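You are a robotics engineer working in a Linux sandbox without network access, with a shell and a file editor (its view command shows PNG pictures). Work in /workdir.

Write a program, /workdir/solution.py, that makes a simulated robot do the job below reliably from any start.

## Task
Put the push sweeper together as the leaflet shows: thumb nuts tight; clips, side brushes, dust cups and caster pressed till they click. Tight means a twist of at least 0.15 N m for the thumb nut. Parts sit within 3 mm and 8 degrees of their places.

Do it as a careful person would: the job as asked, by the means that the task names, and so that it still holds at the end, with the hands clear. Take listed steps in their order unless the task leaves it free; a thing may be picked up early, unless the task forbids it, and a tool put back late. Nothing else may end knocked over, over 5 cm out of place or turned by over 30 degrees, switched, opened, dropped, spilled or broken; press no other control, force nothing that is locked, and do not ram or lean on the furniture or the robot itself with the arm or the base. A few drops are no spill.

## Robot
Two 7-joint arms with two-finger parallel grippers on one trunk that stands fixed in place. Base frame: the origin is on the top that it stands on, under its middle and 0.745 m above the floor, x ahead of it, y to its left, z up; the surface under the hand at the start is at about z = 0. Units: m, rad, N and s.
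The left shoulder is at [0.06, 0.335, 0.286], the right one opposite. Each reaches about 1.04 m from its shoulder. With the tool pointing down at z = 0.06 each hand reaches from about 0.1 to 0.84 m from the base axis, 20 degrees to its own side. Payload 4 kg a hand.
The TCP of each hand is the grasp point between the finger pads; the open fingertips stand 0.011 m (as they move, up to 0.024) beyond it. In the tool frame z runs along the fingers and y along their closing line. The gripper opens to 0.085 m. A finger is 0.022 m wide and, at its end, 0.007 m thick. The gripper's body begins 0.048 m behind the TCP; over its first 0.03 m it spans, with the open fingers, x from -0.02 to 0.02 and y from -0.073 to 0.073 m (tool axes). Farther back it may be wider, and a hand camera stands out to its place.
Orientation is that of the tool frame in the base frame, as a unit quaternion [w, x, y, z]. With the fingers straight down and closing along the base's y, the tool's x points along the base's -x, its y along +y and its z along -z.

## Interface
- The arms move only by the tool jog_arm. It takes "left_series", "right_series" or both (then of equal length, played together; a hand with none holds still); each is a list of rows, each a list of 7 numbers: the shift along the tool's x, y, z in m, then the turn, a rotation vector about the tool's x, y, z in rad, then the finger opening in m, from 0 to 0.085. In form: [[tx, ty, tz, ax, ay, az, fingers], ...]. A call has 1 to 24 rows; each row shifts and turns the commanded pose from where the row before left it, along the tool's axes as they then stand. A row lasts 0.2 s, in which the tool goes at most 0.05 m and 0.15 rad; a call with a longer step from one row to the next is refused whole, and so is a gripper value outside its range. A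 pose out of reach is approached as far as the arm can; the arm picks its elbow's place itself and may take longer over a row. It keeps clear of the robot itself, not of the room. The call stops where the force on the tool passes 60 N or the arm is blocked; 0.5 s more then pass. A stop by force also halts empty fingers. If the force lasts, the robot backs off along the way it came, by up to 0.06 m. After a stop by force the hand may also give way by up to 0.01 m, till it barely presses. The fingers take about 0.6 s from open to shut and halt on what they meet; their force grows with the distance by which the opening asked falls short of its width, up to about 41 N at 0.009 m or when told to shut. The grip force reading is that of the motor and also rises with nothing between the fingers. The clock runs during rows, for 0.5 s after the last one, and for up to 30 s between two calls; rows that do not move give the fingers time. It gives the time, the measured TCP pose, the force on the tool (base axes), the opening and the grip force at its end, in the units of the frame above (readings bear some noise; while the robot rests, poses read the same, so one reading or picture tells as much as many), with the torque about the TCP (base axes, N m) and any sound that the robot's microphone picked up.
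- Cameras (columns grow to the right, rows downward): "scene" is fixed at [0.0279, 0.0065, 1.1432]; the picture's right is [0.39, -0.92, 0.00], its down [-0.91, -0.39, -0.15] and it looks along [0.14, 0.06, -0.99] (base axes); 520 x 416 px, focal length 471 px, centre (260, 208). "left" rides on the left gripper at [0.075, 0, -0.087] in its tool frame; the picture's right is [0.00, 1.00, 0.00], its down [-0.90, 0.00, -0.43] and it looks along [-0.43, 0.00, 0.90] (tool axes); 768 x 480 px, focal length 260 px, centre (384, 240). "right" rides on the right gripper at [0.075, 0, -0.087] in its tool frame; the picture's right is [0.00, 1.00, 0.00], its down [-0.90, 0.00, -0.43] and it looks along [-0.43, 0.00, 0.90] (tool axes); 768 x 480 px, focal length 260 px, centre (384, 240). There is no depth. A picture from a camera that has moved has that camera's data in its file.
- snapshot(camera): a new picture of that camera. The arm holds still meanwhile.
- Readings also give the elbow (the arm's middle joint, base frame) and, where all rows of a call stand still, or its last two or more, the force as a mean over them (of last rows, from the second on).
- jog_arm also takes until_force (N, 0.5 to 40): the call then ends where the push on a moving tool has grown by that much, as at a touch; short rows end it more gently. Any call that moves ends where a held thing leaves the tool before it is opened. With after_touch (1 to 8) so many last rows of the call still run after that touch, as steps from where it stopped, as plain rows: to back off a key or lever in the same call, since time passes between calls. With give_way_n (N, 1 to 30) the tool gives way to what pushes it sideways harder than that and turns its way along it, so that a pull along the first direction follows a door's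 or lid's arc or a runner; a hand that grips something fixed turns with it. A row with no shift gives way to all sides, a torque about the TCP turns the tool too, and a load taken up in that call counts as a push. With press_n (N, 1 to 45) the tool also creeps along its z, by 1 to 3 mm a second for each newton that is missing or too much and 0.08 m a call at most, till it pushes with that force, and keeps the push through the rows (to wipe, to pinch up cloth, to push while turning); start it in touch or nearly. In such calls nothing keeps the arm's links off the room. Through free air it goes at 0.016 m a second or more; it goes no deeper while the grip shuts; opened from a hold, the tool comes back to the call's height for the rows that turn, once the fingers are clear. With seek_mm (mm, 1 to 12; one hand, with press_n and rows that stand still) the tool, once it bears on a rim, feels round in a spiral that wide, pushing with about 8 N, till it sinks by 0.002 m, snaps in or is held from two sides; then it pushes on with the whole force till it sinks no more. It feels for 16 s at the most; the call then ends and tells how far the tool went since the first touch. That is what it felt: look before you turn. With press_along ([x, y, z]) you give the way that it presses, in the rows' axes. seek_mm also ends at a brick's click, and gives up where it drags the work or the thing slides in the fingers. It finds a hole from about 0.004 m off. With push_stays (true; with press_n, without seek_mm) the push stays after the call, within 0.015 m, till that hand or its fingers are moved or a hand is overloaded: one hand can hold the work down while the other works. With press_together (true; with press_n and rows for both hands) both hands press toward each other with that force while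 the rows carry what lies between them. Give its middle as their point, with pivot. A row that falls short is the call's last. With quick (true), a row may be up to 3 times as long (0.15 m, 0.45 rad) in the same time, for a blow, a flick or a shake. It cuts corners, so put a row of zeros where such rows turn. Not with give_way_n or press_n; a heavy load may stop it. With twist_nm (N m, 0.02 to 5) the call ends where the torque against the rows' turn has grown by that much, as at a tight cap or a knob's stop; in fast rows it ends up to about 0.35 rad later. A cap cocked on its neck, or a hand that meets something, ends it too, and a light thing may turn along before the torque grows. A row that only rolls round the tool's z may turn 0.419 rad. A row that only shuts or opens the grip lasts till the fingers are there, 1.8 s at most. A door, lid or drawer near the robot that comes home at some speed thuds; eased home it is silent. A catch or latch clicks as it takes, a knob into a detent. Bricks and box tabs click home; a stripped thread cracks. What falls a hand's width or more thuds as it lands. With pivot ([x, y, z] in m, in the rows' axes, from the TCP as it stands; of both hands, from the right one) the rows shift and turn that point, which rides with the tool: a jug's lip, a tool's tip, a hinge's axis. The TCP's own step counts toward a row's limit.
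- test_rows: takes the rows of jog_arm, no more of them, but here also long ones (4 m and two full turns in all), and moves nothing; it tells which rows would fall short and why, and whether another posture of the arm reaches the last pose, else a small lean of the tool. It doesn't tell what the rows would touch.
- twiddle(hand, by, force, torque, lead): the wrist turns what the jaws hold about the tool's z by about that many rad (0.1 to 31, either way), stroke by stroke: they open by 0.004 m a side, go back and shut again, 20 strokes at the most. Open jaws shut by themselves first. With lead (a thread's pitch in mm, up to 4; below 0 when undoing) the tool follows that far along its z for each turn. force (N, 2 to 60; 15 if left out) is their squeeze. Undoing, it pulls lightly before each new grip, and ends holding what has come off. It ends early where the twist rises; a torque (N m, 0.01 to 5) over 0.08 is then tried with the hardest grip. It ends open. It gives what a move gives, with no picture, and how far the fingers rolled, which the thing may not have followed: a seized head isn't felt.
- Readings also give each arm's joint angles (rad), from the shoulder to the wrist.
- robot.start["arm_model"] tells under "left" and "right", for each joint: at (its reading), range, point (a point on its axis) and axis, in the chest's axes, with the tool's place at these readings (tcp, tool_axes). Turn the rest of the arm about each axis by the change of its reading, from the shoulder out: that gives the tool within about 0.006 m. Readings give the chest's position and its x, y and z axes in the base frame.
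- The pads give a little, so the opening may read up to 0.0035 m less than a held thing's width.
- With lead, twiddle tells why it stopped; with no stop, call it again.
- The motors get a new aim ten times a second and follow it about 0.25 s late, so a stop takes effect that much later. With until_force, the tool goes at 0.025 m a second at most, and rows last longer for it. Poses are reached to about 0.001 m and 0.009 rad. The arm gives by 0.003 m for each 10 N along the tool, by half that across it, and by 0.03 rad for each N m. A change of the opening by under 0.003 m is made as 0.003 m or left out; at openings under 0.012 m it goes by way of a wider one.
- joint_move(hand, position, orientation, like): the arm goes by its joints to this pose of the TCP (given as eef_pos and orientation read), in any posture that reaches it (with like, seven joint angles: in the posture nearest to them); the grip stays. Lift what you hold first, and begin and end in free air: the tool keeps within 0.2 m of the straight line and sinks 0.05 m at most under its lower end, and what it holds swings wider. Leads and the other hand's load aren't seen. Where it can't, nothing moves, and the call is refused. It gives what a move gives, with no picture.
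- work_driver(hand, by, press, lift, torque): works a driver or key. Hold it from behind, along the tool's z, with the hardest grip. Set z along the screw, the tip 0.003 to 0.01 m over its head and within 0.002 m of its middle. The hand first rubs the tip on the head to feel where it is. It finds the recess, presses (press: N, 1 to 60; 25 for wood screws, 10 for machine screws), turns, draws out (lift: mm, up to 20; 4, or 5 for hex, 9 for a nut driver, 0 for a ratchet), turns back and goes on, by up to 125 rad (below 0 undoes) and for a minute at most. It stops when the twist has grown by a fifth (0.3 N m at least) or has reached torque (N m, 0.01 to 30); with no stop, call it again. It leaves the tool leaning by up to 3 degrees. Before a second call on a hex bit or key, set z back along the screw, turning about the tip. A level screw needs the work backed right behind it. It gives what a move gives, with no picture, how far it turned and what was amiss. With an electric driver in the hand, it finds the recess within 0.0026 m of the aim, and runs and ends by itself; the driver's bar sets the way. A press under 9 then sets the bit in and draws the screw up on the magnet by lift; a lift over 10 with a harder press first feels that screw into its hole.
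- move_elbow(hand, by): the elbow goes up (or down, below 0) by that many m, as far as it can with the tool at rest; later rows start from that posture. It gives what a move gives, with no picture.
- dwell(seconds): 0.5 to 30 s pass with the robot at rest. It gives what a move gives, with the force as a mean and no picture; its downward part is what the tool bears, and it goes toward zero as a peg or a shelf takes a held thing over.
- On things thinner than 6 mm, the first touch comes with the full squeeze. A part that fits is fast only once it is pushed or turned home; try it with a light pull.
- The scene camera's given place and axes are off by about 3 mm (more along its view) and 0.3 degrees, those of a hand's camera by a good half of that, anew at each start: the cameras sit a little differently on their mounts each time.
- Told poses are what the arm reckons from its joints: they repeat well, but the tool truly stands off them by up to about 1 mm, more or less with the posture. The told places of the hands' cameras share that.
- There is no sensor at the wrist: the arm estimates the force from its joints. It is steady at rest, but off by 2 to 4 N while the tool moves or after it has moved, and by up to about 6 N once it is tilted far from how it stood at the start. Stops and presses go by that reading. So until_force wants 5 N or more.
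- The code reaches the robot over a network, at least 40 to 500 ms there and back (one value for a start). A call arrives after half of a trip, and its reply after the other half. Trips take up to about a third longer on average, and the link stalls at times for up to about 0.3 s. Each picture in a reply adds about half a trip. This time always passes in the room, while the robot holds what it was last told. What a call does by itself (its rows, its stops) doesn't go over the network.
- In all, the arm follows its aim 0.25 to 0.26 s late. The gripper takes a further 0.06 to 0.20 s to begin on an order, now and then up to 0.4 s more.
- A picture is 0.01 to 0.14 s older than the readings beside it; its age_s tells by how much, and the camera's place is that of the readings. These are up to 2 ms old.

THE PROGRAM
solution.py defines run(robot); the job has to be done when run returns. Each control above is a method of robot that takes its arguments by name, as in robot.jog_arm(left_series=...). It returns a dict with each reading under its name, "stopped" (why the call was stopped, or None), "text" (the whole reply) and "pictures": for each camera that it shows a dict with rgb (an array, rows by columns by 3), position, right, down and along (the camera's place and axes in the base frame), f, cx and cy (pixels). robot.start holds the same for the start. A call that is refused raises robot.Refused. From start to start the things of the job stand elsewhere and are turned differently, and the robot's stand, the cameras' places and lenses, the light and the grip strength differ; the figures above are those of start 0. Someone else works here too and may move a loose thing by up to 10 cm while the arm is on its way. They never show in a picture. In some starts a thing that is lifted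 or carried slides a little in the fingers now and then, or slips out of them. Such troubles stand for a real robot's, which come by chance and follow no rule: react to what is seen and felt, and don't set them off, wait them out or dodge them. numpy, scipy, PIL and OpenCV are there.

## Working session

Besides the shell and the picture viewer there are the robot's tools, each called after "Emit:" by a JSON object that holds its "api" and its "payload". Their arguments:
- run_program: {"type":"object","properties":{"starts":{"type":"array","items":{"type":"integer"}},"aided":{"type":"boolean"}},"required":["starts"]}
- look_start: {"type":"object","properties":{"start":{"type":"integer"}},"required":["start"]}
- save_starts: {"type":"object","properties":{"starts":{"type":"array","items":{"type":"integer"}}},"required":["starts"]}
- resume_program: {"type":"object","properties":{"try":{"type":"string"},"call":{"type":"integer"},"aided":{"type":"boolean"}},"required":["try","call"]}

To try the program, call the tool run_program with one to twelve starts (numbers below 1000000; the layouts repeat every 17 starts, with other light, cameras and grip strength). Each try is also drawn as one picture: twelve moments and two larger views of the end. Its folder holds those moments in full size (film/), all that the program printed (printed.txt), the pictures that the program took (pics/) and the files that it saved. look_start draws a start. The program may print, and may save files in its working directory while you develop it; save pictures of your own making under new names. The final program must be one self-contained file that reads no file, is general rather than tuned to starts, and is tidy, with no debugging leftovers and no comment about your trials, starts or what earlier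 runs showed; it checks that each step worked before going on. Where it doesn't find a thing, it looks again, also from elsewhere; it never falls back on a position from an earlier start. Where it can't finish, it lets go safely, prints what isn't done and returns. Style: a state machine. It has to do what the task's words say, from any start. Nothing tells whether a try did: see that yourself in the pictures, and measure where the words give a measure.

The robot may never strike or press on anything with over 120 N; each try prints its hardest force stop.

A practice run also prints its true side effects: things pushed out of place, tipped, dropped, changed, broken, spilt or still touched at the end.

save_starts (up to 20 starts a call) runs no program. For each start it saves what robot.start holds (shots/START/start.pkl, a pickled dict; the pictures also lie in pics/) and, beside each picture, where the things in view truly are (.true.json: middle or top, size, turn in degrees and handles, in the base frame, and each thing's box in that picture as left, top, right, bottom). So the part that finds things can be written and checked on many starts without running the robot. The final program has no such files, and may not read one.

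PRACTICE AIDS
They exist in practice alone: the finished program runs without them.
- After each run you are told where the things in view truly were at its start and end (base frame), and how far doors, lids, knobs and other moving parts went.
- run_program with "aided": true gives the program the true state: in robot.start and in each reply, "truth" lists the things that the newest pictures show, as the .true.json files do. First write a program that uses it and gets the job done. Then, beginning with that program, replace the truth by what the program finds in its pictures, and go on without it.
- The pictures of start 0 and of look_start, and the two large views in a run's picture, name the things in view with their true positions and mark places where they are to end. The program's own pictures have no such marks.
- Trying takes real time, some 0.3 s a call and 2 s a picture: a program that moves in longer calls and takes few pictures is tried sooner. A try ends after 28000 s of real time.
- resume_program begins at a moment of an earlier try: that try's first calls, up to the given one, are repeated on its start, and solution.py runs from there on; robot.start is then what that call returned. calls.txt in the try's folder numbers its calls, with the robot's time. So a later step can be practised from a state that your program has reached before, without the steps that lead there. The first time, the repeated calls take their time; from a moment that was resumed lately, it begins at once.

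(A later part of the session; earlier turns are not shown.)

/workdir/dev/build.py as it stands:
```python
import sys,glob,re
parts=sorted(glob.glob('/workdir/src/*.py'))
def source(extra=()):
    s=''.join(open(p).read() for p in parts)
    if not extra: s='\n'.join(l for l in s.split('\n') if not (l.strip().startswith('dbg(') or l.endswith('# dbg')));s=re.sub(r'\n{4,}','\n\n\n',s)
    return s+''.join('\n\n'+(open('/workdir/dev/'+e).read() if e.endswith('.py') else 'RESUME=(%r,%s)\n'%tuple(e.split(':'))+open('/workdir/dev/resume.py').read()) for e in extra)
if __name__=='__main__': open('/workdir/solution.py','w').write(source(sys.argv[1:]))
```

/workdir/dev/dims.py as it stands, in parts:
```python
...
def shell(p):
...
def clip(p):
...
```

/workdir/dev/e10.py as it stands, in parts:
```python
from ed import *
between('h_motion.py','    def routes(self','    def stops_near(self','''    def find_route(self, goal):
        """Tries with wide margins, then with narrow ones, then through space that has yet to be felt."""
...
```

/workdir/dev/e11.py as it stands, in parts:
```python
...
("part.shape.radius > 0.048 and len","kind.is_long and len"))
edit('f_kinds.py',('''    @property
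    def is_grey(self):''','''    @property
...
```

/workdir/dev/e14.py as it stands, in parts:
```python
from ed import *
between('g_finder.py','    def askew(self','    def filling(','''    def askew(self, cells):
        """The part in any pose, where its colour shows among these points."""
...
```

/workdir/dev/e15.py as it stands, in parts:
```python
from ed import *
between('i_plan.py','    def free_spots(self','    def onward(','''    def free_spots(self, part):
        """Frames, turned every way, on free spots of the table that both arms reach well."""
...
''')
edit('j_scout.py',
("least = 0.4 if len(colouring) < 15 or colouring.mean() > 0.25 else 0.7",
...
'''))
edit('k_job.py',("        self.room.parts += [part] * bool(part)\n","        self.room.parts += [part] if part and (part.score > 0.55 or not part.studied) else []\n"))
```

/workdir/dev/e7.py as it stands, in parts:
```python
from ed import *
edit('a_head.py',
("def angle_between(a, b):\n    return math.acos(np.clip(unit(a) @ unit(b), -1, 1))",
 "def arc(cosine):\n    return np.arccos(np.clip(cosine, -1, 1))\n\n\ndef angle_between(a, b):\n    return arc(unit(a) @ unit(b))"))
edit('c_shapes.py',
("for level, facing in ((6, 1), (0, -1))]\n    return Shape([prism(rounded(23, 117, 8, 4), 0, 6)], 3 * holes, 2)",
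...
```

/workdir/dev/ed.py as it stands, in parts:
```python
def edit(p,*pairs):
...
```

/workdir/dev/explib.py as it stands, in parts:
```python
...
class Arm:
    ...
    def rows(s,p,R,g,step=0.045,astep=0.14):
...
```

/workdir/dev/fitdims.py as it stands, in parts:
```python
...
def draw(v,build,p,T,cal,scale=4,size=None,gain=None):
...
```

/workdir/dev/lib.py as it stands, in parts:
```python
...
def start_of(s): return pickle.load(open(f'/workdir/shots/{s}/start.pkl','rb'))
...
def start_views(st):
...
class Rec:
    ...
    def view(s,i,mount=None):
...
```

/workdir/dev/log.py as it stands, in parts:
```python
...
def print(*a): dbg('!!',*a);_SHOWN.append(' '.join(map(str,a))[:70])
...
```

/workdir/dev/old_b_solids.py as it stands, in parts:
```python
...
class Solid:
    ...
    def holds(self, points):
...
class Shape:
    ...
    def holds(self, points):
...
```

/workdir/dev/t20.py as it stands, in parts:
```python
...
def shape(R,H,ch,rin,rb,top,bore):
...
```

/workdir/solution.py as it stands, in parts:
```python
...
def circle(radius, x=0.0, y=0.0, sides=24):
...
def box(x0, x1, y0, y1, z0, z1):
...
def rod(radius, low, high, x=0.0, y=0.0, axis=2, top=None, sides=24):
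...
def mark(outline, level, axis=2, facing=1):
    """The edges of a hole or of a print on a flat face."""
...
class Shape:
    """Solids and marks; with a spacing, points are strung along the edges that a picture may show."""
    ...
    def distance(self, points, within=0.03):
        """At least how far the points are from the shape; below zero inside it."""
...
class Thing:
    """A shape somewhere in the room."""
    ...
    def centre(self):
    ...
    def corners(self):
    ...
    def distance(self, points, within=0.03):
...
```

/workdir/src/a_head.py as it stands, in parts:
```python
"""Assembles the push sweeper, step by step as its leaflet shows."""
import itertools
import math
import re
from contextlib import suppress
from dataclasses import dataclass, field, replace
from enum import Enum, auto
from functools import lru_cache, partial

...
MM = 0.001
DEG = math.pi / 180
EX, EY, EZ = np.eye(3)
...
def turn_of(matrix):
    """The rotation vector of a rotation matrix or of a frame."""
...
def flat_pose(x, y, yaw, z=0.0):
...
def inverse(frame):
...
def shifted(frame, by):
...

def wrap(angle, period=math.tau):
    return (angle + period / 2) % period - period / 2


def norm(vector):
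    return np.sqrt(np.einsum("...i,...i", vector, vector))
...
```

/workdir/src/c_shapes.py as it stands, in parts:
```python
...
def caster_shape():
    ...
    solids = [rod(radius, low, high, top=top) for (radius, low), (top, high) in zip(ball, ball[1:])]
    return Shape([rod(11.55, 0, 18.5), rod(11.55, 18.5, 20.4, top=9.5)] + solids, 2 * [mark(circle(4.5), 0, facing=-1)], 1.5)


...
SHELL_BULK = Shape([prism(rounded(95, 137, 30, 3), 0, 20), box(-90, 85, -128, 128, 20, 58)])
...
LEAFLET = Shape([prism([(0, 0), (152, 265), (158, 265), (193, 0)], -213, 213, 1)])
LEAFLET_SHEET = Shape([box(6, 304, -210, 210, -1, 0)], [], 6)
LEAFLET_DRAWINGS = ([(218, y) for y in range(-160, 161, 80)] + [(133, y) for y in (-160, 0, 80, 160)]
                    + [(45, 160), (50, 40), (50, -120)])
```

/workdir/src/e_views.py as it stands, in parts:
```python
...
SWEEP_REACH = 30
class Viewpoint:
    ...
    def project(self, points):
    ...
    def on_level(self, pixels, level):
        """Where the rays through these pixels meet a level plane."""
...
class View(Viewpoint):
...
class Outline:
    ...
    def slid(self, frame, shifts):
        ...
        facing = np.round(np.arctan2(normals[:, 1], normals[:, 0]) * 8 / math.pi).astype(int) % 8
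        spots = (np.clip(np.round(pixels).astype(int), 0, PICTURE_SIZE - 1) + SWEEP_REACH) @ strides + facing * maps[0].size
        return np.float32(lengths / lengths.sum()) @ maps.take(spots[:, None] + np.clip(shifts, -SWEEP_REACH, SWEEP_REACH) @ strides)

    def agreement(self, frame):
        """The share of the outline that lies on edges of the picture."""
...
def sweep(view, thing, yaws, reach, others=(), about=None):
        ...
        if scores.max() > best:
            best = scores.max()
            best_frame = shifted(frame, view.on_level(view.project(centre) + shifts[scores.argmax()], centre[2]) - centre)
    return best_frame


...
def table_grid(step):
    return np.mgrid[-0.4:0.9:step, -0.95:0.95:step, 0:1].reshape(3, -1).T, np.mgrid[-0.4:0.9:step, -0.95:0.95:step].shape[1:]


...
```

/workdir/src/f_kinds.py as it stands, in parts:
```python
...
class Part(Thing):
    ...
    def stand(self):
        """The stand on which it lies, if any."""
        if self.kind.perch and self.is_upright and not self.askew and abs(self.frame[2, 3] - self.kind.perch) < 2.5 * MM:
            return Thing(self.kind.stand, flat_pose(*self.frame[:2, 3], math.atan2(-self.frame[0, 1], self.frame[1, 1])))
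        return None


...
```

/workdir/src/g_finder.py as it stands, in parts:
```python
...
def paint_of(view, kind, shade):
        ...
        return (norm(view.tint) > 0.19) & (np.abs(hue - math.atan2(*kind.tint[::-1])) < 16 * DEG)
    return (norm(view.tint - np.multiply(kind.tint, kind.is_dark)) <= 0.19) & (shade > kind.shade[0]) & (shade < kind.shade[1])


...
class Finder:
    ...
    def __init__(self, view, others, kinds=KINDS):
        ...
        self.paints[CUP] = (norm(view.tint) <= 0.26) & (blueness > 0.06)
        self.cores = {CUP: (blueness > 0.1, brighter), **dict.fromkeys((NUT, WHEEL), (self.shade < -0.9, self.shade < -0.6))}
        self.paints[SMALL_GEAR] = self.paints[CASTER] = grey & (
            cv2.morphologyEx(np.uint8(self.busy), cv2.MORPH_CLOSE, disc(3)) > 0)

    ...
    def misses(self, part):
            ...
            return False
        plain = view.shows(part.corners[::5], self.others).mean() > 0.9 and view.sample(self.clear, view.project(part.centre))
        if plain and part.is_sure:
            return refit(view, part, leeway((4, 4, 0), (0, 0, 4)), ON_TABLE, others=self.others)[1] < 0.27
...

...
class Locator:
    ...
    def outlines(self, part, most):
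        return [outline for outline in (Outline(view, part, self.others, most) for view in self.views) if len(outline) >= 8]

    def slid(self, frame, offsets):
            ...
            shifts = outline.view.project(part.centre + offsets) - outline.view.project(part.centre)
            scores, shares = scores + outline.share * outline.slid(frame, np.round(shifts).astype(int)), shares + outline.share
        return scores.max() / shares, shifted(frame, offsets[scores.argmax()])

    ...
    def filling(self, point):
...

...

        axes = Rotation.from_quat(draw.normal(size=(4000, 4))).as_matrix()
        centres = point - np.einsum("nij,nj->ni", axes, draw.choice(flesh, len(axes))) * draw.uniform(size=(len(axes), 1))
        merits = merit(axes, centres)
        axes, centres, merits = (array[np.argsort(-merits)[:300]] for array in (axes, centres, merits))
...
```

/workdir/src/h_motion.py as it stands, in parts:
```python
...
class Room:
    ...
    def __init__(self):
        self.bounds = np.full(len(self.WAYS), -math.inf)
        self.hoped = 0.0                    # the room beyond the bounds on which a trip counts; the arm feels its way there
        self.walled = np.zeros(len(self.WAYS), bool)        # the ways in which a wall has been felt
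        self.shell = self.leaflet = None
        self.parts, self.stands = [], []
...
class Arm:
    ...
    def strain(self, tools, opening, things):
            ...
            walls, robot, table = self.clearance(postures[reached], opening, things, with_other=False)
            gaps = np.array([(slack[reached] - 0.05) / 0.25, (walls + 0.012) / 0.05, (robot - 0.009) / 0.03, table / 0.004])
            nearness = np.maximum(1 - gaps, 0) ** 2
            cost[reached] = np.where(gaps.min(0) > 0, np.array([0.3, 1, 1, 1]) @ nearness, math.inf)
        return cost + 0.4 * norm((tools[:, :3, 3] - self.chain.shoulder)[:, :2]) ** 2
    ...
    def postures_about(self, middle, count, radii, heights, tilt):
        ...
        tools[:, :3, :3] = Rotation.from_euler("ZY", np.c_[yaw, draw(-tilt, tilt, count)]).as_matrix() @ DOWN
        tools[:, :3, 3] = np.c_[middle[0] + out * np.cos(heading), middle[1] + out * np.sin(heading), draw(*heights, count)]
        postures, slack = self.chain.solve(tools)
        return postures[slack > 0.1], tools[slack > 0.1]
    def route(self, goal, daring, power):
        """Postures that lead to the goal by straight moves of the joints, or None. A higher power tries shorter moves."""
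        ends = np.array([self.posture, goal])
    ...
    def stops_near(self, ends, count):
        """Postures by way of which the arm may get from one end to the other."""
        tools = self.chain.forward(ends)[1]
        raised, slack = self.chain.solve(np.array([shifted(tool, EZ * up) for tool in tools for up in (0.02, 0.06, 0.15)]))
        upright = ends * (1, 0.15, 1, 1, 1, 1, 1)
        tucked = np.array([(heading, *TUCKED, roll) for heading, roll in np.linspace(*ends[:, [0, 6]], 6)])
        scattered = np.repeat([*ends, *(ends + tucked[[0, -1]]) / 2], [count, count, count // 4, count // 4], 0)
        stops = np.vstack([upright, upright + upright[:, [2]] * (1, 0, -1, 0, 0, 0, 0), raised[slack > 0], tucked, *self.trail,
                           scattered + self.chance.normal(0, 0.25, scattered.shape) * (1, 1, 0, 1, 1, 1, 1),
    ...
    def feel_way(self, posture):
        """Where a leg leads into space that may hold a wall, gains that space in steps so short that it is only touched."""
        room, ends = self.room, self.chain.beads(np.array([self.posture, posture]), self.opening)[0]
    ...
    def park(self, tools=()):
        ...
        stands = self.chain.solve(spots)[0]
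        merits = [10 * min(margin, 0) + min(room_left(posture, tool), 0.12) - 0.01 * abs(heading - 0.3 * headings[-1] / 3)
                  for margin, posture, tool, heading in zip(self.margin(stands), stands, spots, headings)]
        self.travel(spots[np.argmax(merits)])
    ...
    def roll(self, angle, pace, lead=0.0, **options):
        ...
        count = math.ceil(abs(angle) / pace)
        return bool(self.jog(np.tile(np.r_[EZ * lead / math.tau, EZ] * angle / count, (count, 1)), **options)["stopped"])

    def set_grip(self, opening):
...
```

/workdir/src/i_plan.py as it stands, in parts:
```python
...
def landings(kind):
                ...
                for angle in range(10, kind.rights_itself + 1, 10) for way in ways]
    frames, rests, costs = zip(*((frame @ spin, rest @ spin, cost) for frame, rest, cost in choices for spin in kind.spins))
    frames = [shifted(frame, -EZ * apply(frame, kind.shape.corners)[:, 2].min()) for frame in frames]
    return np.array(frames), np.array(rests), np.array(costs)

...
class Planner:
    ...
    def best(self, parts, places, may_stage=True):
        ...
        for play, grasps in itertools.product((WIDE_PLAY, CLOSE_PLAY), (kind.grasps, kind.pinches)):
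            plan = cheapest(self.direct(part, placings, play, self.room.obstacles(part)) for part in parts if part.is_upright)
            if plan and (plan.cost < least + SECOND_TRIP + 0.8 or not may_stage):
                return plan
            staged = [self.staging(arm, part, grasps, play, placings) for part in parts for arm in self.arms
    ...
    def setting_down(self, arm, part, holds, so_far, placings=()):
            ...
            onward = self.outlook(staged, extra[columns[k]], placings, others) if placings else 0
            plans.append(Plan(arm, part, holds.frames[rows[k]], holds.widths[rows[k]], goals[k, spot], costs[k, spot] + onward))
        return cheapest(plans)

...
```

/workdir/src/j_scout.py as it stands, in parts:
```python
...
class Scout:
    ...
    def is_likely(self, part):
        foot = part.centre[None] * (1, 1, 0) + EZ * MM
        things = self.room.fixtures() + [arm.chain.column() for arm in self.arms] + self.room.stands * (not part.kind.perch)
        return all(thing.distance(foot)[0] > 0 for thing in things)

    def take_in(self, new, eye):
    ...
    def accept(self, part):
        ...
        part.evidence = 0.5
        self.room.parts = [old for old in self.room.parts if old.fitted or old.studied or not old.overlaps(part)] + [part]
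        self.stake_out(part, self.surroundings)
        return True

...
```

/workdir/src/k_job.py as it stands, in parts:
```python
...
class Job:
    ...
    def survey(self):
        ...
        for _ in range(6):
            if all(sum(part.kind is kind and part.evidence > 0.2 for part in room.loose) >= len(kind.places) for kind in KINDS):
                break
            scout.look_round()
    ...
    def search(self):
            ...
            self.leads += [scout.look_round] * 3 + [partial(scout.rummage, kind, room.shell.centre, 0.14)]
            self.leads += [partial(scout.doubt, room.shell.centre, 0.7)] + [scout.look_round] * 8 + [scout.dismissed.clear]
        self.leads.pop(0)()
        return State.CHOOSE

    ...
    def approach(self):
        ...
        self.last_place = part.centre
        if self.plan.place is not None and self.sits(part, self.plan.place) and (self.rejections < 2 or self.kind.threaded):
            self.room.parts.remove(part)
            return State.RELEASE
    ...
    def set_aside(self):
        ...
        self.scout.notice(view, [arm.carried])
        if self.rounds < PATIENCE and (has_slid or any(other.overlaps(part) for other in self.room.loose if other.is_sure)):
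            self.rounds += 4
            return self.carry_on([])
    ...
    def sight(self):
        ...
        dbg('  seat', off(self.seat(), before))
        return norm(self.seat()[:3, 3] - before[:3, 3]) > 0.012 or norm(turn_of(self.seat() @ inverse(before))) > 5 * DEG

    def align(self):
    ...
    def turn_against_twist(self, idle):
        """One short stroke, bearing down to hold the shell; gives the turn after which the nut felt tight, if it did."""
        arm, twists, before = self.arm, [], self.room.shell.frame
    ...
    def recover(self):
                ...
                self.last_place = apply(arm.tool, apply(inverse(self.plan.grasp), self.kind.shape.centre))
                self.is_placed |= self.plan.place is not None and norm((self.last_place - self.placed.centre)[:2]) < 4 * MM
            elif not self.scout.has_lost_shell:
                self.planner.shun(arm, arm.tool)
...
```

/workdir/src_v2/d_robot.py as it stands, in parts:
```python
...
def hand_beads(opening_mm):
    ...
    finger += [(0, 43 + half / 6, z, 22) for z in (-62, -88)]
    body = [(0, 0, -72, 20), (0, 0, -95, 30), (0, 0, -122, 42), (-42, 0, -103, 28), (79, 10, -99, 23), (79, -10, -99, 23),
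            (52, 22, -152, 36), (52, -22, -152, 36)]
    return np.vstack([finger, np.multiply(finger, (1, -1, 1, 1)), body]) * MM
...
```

```bash
cd /workdir; rm -rf src_v3; cp -r src src_v3; cd dev; python - <<'E'
from ed import *
edit('a_head.py',('''def wrap(angle, period=math.tau):
    return (angle + period / 2) % period - period / 2


''',''),
('"""Assembles the push sweeper, step by step as its leaflet shows."""\n','''"""Assembles the push sweeper, step by step as its leaflet shows.

The hands' cameras find the shell and the parts by fitting their shapes to the pictures (Scout). For each part an arm
and a grasp are chosen, with a stop on the table where it has to be turned over or change hands (Planner). The state
machine (Job) takes it, feels it into its place, presses it till it clicks or screws it tight, and checks that it sits
before it goes on to the next one.
"""
'''))
edit('c_shapes.py',("LEAFLET_SHEET = Shape([box(6, 304, -210, 210, -1, 0)], [], 6)\n",""),
("    return Shape([rod(11.55, 0, 18.5), rod(11.55, 18.5, 20.4, top=9.5)] + solids, 2 * [mark(circle(4.5), 0, facing=-1)], 1.5)",
 "    bore = mark(circle(4.5), 0, facing=-1)\n    return Shape([rod(11.55, 0, 18.5), rod(11.55, 18.5, 20.4, top=9.5)] + solids, 2 * [bore], 1.5)"))
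edit('d_robot.py',("""    body = [(0, 0, -72, 20), (0, 0, -95, 30), (0, 0, -122, 42), (-42, 0, -103, 28), (79, 10, -99, 23), (79, -10, -99, 23),
            (52, 22, -152, 36), (52, -22, -152, 36)]""","""    body = [(0, 0, -72, 20), (0, 0, -95, 30), (0, 0, -122, 42), (-42, 0, -103, 28),
            (79, 10, -99, 23), (79, -10, -99, 23), (52, 22, -152, 36), (52, -22, -152, 36)]"""))
edit('e_views.py',("""        spots = (np.clip(np.round(pixels).astype(int), 0, PICTURE_SIZE - 1) + SWEEP_REACH) @ strides + facing * maps[0].size
        return np.float32(lengths / lengths.sum()) @ maps.take(spots[:, None] + np.clip(shifts, -SWEEP_REACH, SWEEP_REACH) @ strides)
""","""        spots = (np.clip(np.round(pixels).astype(int), 0, PICTURE_SIZE - 1) + SWEEP_REACH) @ strides
        moves = np.clip(shifts, -SWEEP_REACH, SWEEP_REACH) @ strides
        return np.float32(lengths / lengths.sum()) @ maps.take((spots + facing * maps[0].size)[:, None] + moves)
"""),
("""            best = scores.max()
            best_frame = shifted(frame, view.on_level(view.project(centre) + shifts[scores.argmax()], centre[2]) - centre)
""","""            best, pixel = scores.max(), view.project(centre) + shifts[scores.argmax()]
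            best_frame = shifted(frame, view.on_level(pixel, centre[2]) - centre)
"""),
("""    return np.mgrid[-0.4:0.9:step, -0.95:0.95:step, 0:1].reshape(3, -1).T, np.mgrid[-0.4:0.9:step, -0.95:0.95:step].shape[1:]
""","""    \"\"\"Points all over the table's plane, and the numbers of their rows and columns.\"\"\"
    grid = np.mgrid[-0.4:0.9:step, -0.95:0.95:step, 0:1]
    return grid.reshape(3, -1).T, grid.shape[1:3]
"""))
edit('f_kinds.py',("""        if self.kind.perch and self.is_upright and not self.askew and abs(self.frame[2, 3] - self.kind.perch) < 2.5 * MM:
            return Thing(self.kind.stand, flat_pose(*self.frame[:2, 3], math.atan2(-self.frame[0, 1], self.frame[1, 1])))
""","""        kind, frame = self.kind, self.frame
        if kind.perch and self.is_upright and not self.askew and abs(frame[2, 3] - kind.perch) < 2.5 * MM:
            return Thing(kind.stand, flat_pose(*frame[:2, 3], math.atan2(-frame[0, 1], frame[1, 1])))
"""))
edit('g_finder.py',("""    return (norm(view.tint - np.multiply(kind.tint, kind.is_dark)) <= 0.19) & (shade > kind.shade[0]) & (shade < kind.shade[1])
""","""    is_grey = norm(view.tint - np.multiply(kind.tint, kind.is_dark)) <= 0.19
    return is_grey & (shade > kind.shade[0]) & (shade < kind.shade[1])
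"""),
("""        self.cores = {CUP: (blueness > 0.1, brighter), **dict.fromkeys((NUT, WHEEL), (self.shade < -0.9, self.shade < -0.6))}
""","""        darkest = self.shade < -0.9, self.shade < -0.6
        self.cores = {CUP: (blueness > 0.1, brighter), NUT: darkest, WHEEL: darkest}
"""),
("""        plain = view.shows(part.corners[::5], self.others).mean() > 0.9 and view.sample(self.clear, view.project(part.centre))
""","""        plain = (view.shows(part.corners[::5], self.others).mean() > 0.9
                 and view.sample(self.clear, view.project(part.centre)))
"""),
("""        return [outline for outline in (Outline(view, part, self.others, most) for view in self.views) if len(outline) >= 8]
""","""        outlines = [Outline(view, part, self.others, most) for view in self.views]
        return [outline for outline in outlines if len(outline) >= 8]
"""),
("""            scores, shares = scores + outline.share * outline.slid(frame, np.round(shifts).astype(int)), shares + outline.share
""","""            scores += outline.share * outline.slid(frame, np.round(shifts).astype(int))
            shares += outline.share
"""),
("""        centres = point - np.einsum("nij,nj->ni", axes, draw.choice(flesh, len(axes))) * draw.uniform(size=(len(axes), 1))
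""","""        levers = np.einsum("nij,nj->ni", axes, draw.choice(flesh, len(axes)))
        centres = point - levers * draw.uniform(size=(len(axes), 1))
"""))
edit('h_motion.py',("""        self.hoped = 0.0                    # the room beyond the bounds on which a trip counts; the arm feels its way there
        self.walled = np.zeros(len(self.WAYS), bool)        # the ways in which a wall has been felt
""","""        self.hoped = 0.0                    # room beyond the bounds that a trip counts on; the arm feels its way there
        self.walled = np.zeros(len(self.WAYS), bool)        # the ways in which a wall has been felt
"""),
("""            gaps = np.array([(slack[reached] - 0.05) / 0.25, (walls + 0.012) / 0.05, (robot - 0.009) / 0.03, table / 0.004])
""","""            gaps = np.array([(slack[reached] - 0.05) / 0.25, (walls + 0.012) / 0.05,
                             (robot - 0.009) / 0.03, table / 0.004])
"""),
("""        tools[:, :3, 3] = np.c_[middle[0] + out * np.cos(heading), middle[1] + out * np.sin(heading), draw(*heights, count)]
""","""        tools[:, :2, 3] = middle[:2] + np.c_[out * np.cos(heading), out * np.sin(heading)]
        tools[:, 2, 3] = draw(*heights, count)
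"""),
('"""Postures that lead to the goal by straight moves of the joints, or None. A higher power tries shorter moves."""','"""Postures that lead to the goal by straight moves of the joints, or None; shorter ones at a higher power."""'),
("""        tools = self.chain.forward(ends)[1]
        raised, slack = self.chain.solve(np.array([shifted(tool, EZ * up) for tool in tools for up in (0.02, 0.06, 0.15)]))
        upright = ends * (1, 0.15, 1, 1, 1, 1, 1)
""","""        above = [shifted(tool, EZ * up) for tool in self.chain.forward(ends)[1] for up in (0.02, 0.06, 0.15)]
        raised, slack = self.chain.solve(np.array(above))
        upright = ends * (1, 0.15, 1, 1, 1, 1, 1)
        untwisted = upright + upright[:, [2]] * (1, 0, -1, 0, 0, 0, 0)
"""),
("np.vstack([upright, upright + upright[:, [2]] * (1, 0, -1, 0, 0, 0, 0), raised[slack > 0], tucked, *self.trail,","np.vstack([upright, untwisted, raised[slack > 0], tucked, *self.trail,"),
('"""Where a leg leads into space that may hold a wall, gains that space in steps so short that it is only touched."""','"""Gains space that may hold a wall in steps so short that the wall would only be touched."""'),
("""        merits = [10 * min(margin, 0) + min(room_left(posture, tool), 0.12) - 0.01 * abs(heading - 0.3 * headings[-1] / 3)
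""","""        merits = [10 * min(margin, 0) + min(room_left(posture, tool), 0.12) - 0.01 * abs(heading - 0.1 * headings[-1])
"""),
("""        return bool(self.jog(np.tile(np.r_[EZ * lead / math.tau, EZ] * angle / count, (count, 1)), **options)["stopped"])
""","""        row = np.r_[EZ * lead / math.tau, EZ] * angle / count
        return bool(self.jog([row] * count, **options)["stopped"])
"""))
edit('i_plan.py',("""    frames, rests, costs = zip(*((frame @ spin, rest @ spin, cost) for frame, rest, cost in choices for spin in kind.spins))
""","""    frames, rests, costs = zip(*((frame @ spin, rest @ spin, cost)
                                 for frame, rest, cost in choices for spin in kind.spins))
"""),
("""            plan = cheapest(self.direct(part, placings, play, self.room.obstacles(part)) for part in parts if part.is_upright)
""","""            plan = cheapest(self.direct(part, placings, play, self.room.obstacles(part))
                            for part in parts if part.is_upright)
"""),
("""            plans.append(Plan(arm, part, holds.frames[rows[k]], holds.widths[rows[k]], goals[k, spot], costs[k, spot] + onward))
""","""            hold = holds[rows[k]]
            plans.append(Plan(arm, part, hold.frames, hold.widths, goals[k, spot], costs[k, spot] + onward))
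"""))
edit('j_scout.py',("""        things = self.room.fixtures() + [arm.chain.column() for arm in self.arms] + self.room.stands * (not part.kind.perch)
        return all(thing.distance(foot)[0] > 0 for thing in things)
""","""        things = self.room.fixtures() + [arm.chain.column() for arm in self.arms]
        return all(thing.distance(foot)[0] > 0 for thing in things + self.room.stands * (not part.kind.perch))
"""),
("""        self.room.parts = [old for old in self.room.parts if old.fitted or old.studied or not old.overlaps(part)] + [part]
""","""        self.room.parts = [old for old in self.room.parts if old.fitted or old.studied or not old.overlaps(part)]
        self.room.parts.append(part)
"""))
edit('k_job.py',("""            if all(sum(part.kind is kind and part.evidence > 0.2 for part in room.loose) >= len(kind.places) for kind in KINDS):
""","""            seen = [part.kind for part in room.loose if part.evidence > 0.2]
            if all(seen.count(kind) >= len(kind.places) for kind in KINDS):
"""),
("""            self.leads += [partial(scout.doubt, room.shell.centre, 0.7)] + [scout.look_round] * 8 + [scout.dismissed.clear]
""","""            self.leads += [partial(scout.doubt, room.shell.centre, 0.7)] + [scout.look_round] * 8
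            self.leads += [scout.dismissed.clear]
"""),
("""        if self.plan.place is not None and self.sits(part, self.plan.place) and (self.rejections < 2 or self.kind.threaded):
""","""        is_in_place = self.plan.place is not None and self.sits(part, self.plan.place)
        if is_in_place and (self.rejections < 2 or self.kind.threaded):
"""),
("""        if self.rounds < PATIENCE and (has_slid or any(other.overlaps(part) for other in self.room.loose if other.is_sure)):
""","""        is_taken = any(other.overlaps(part) for other in self.room.loose if other.is_sure)
        if self.rounds < PATIENCE and (has_slid or is_taken):
"""),
("""        return norm(self.seat()[:3, 3] - before[:3, 3]) > 0.012 or norm(turn_of(self.seat() @ inverse(before))) > 5 * DEG
""","""        change = inverse(before) @ self.seat()
        return norm(change[:3, 3]) > 0.012 or norm(turn_of(change)) > 5 * DEG
"""),
('"""One short stroke, bearing down to hold the shell; gives the turn after which the nut felt tight, if it did."""','"""One short stroke, bearing down to hold the shell; gives the turn after which the nut felt tight, if any."""'),
("""                self.is_placed |= self.plan.place is not None and norm((self.last_place - self.placed.centre)[:2]) < 4 * MM
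""","""                is_over_goal = norm((self.last_place - self.placed.centre)[:2]) < 4 * MM
                self.is_placed |= self.plan.place is not None and is_over_goal
"""))
E
cd ..; grep -n "wrap(" dev/log.py dev/resume.py dev/lib.py; python dev/build.py; awk 'length>120{print length": "FNR": "$0}' solution.py | cut -c1-200; python -c "
import importlib.util,time;t=time.time()
s=importlib.util.spec_from_file_location('s','solution.py');m=importlib.util.module_from_spec(s);s.loader.exec_module(m);print('ok',time.time()-t)"; rm -rf __pycache__; cat dev/t53.py
```

```text
ok 1.234386920928955
from lib import *
import lib
exec(open('resume.py').read())
LOG={'calls':[]}
def job_at(run,n):
    global RESUME
    RESUME=(run,n);log=pickle.load(open(f'/workdir/runs/{run}/log.pkl','rb'));reading=dict(log['start'])
    for c,a,r in log['calls'][:n]: reading.update(r)
    return resumed_job(Sim(reading))
if __name__=='__main__':
    job=job_at(sys.argv[1],int(sys.argv[2]));room=job.room
    if len(sys.argv)>3:
        room.parts=[p for p in room.parts if not(p.kind is NUT and p.centre[0]>0)];room.open_places[NUT]=NUT.places[:1]
    for p in room.loose: p.studied=p.is_sure
    s=State.CHOOSE;t=time.time()
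    while s is State.CHOOSE:
        print(s,round(time.time()-t));s=getattr(job,s.name.lower())()
    print(s,job.robot.n,round(time.time()-t))
    p=job.plan;hover=backed_off(p.part.frame@p.grasp,rise_of(p.part));job.arm.other.park([hover,job.seat(0.05)]);print(job.arm.can_open_wide(job.arm.chain.solve(hover[None])[0][0]))
    job.arm.set_grip(p.width+2*p.play);job.arm.travel(hover);print(job.arm.clearance(job.arm.posture[None],job.arm.opening,[]),job.robot.n)
```

```bash
cd /workdir/dev; python - <<'E' 2>&1 | tail -12
from lib import *
st=pickle.load(open('/workdir/runs/029_start96/log.pkl','rb'))['start']
for s in (0,6,11):
    v=start_views(start_of(s));sh,a=find_shell(v);print(sh[:2,3],a,find_leaflet(v,sh)[:2,3])
R=Rec('029_start96');v=R.view(12);print([(p.kind.name,round(p.score,2)) for p in Finder(v,[Thing(SHELL_BULK,R.room.shell.frame)]).parts()])
E
grep -n "RECORD" ../runs/029_start96/log.txt | sed -n '18p' ; cd /workdir; python dev/build.py log.py; python -c "
import random;random.seed(30)
print([17*random.randrange(100,58000)+l for l in (7,8,9,12,12,13,14,16,16,11,15)])"
```

```text
[0.305 0.038] 0.8247440678120171 [0.511 0.105]
[ 0.25  -0.132] 0.6037677629973002 [0.4   0.026]
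[ 0.244 -0.099] 0.8784560828921621 [ 0.458 -0.208]
[('clip', np.float64(0.92)), ('cover', np.float64(0.5)), ('thumb nut', np.float64(0.4))]
647:[1252] RECORD 2530.7
[602300, 901994, 323893, 682426, 35168, 694548, 729926, 923133, 235687, 288331, 55707]
```

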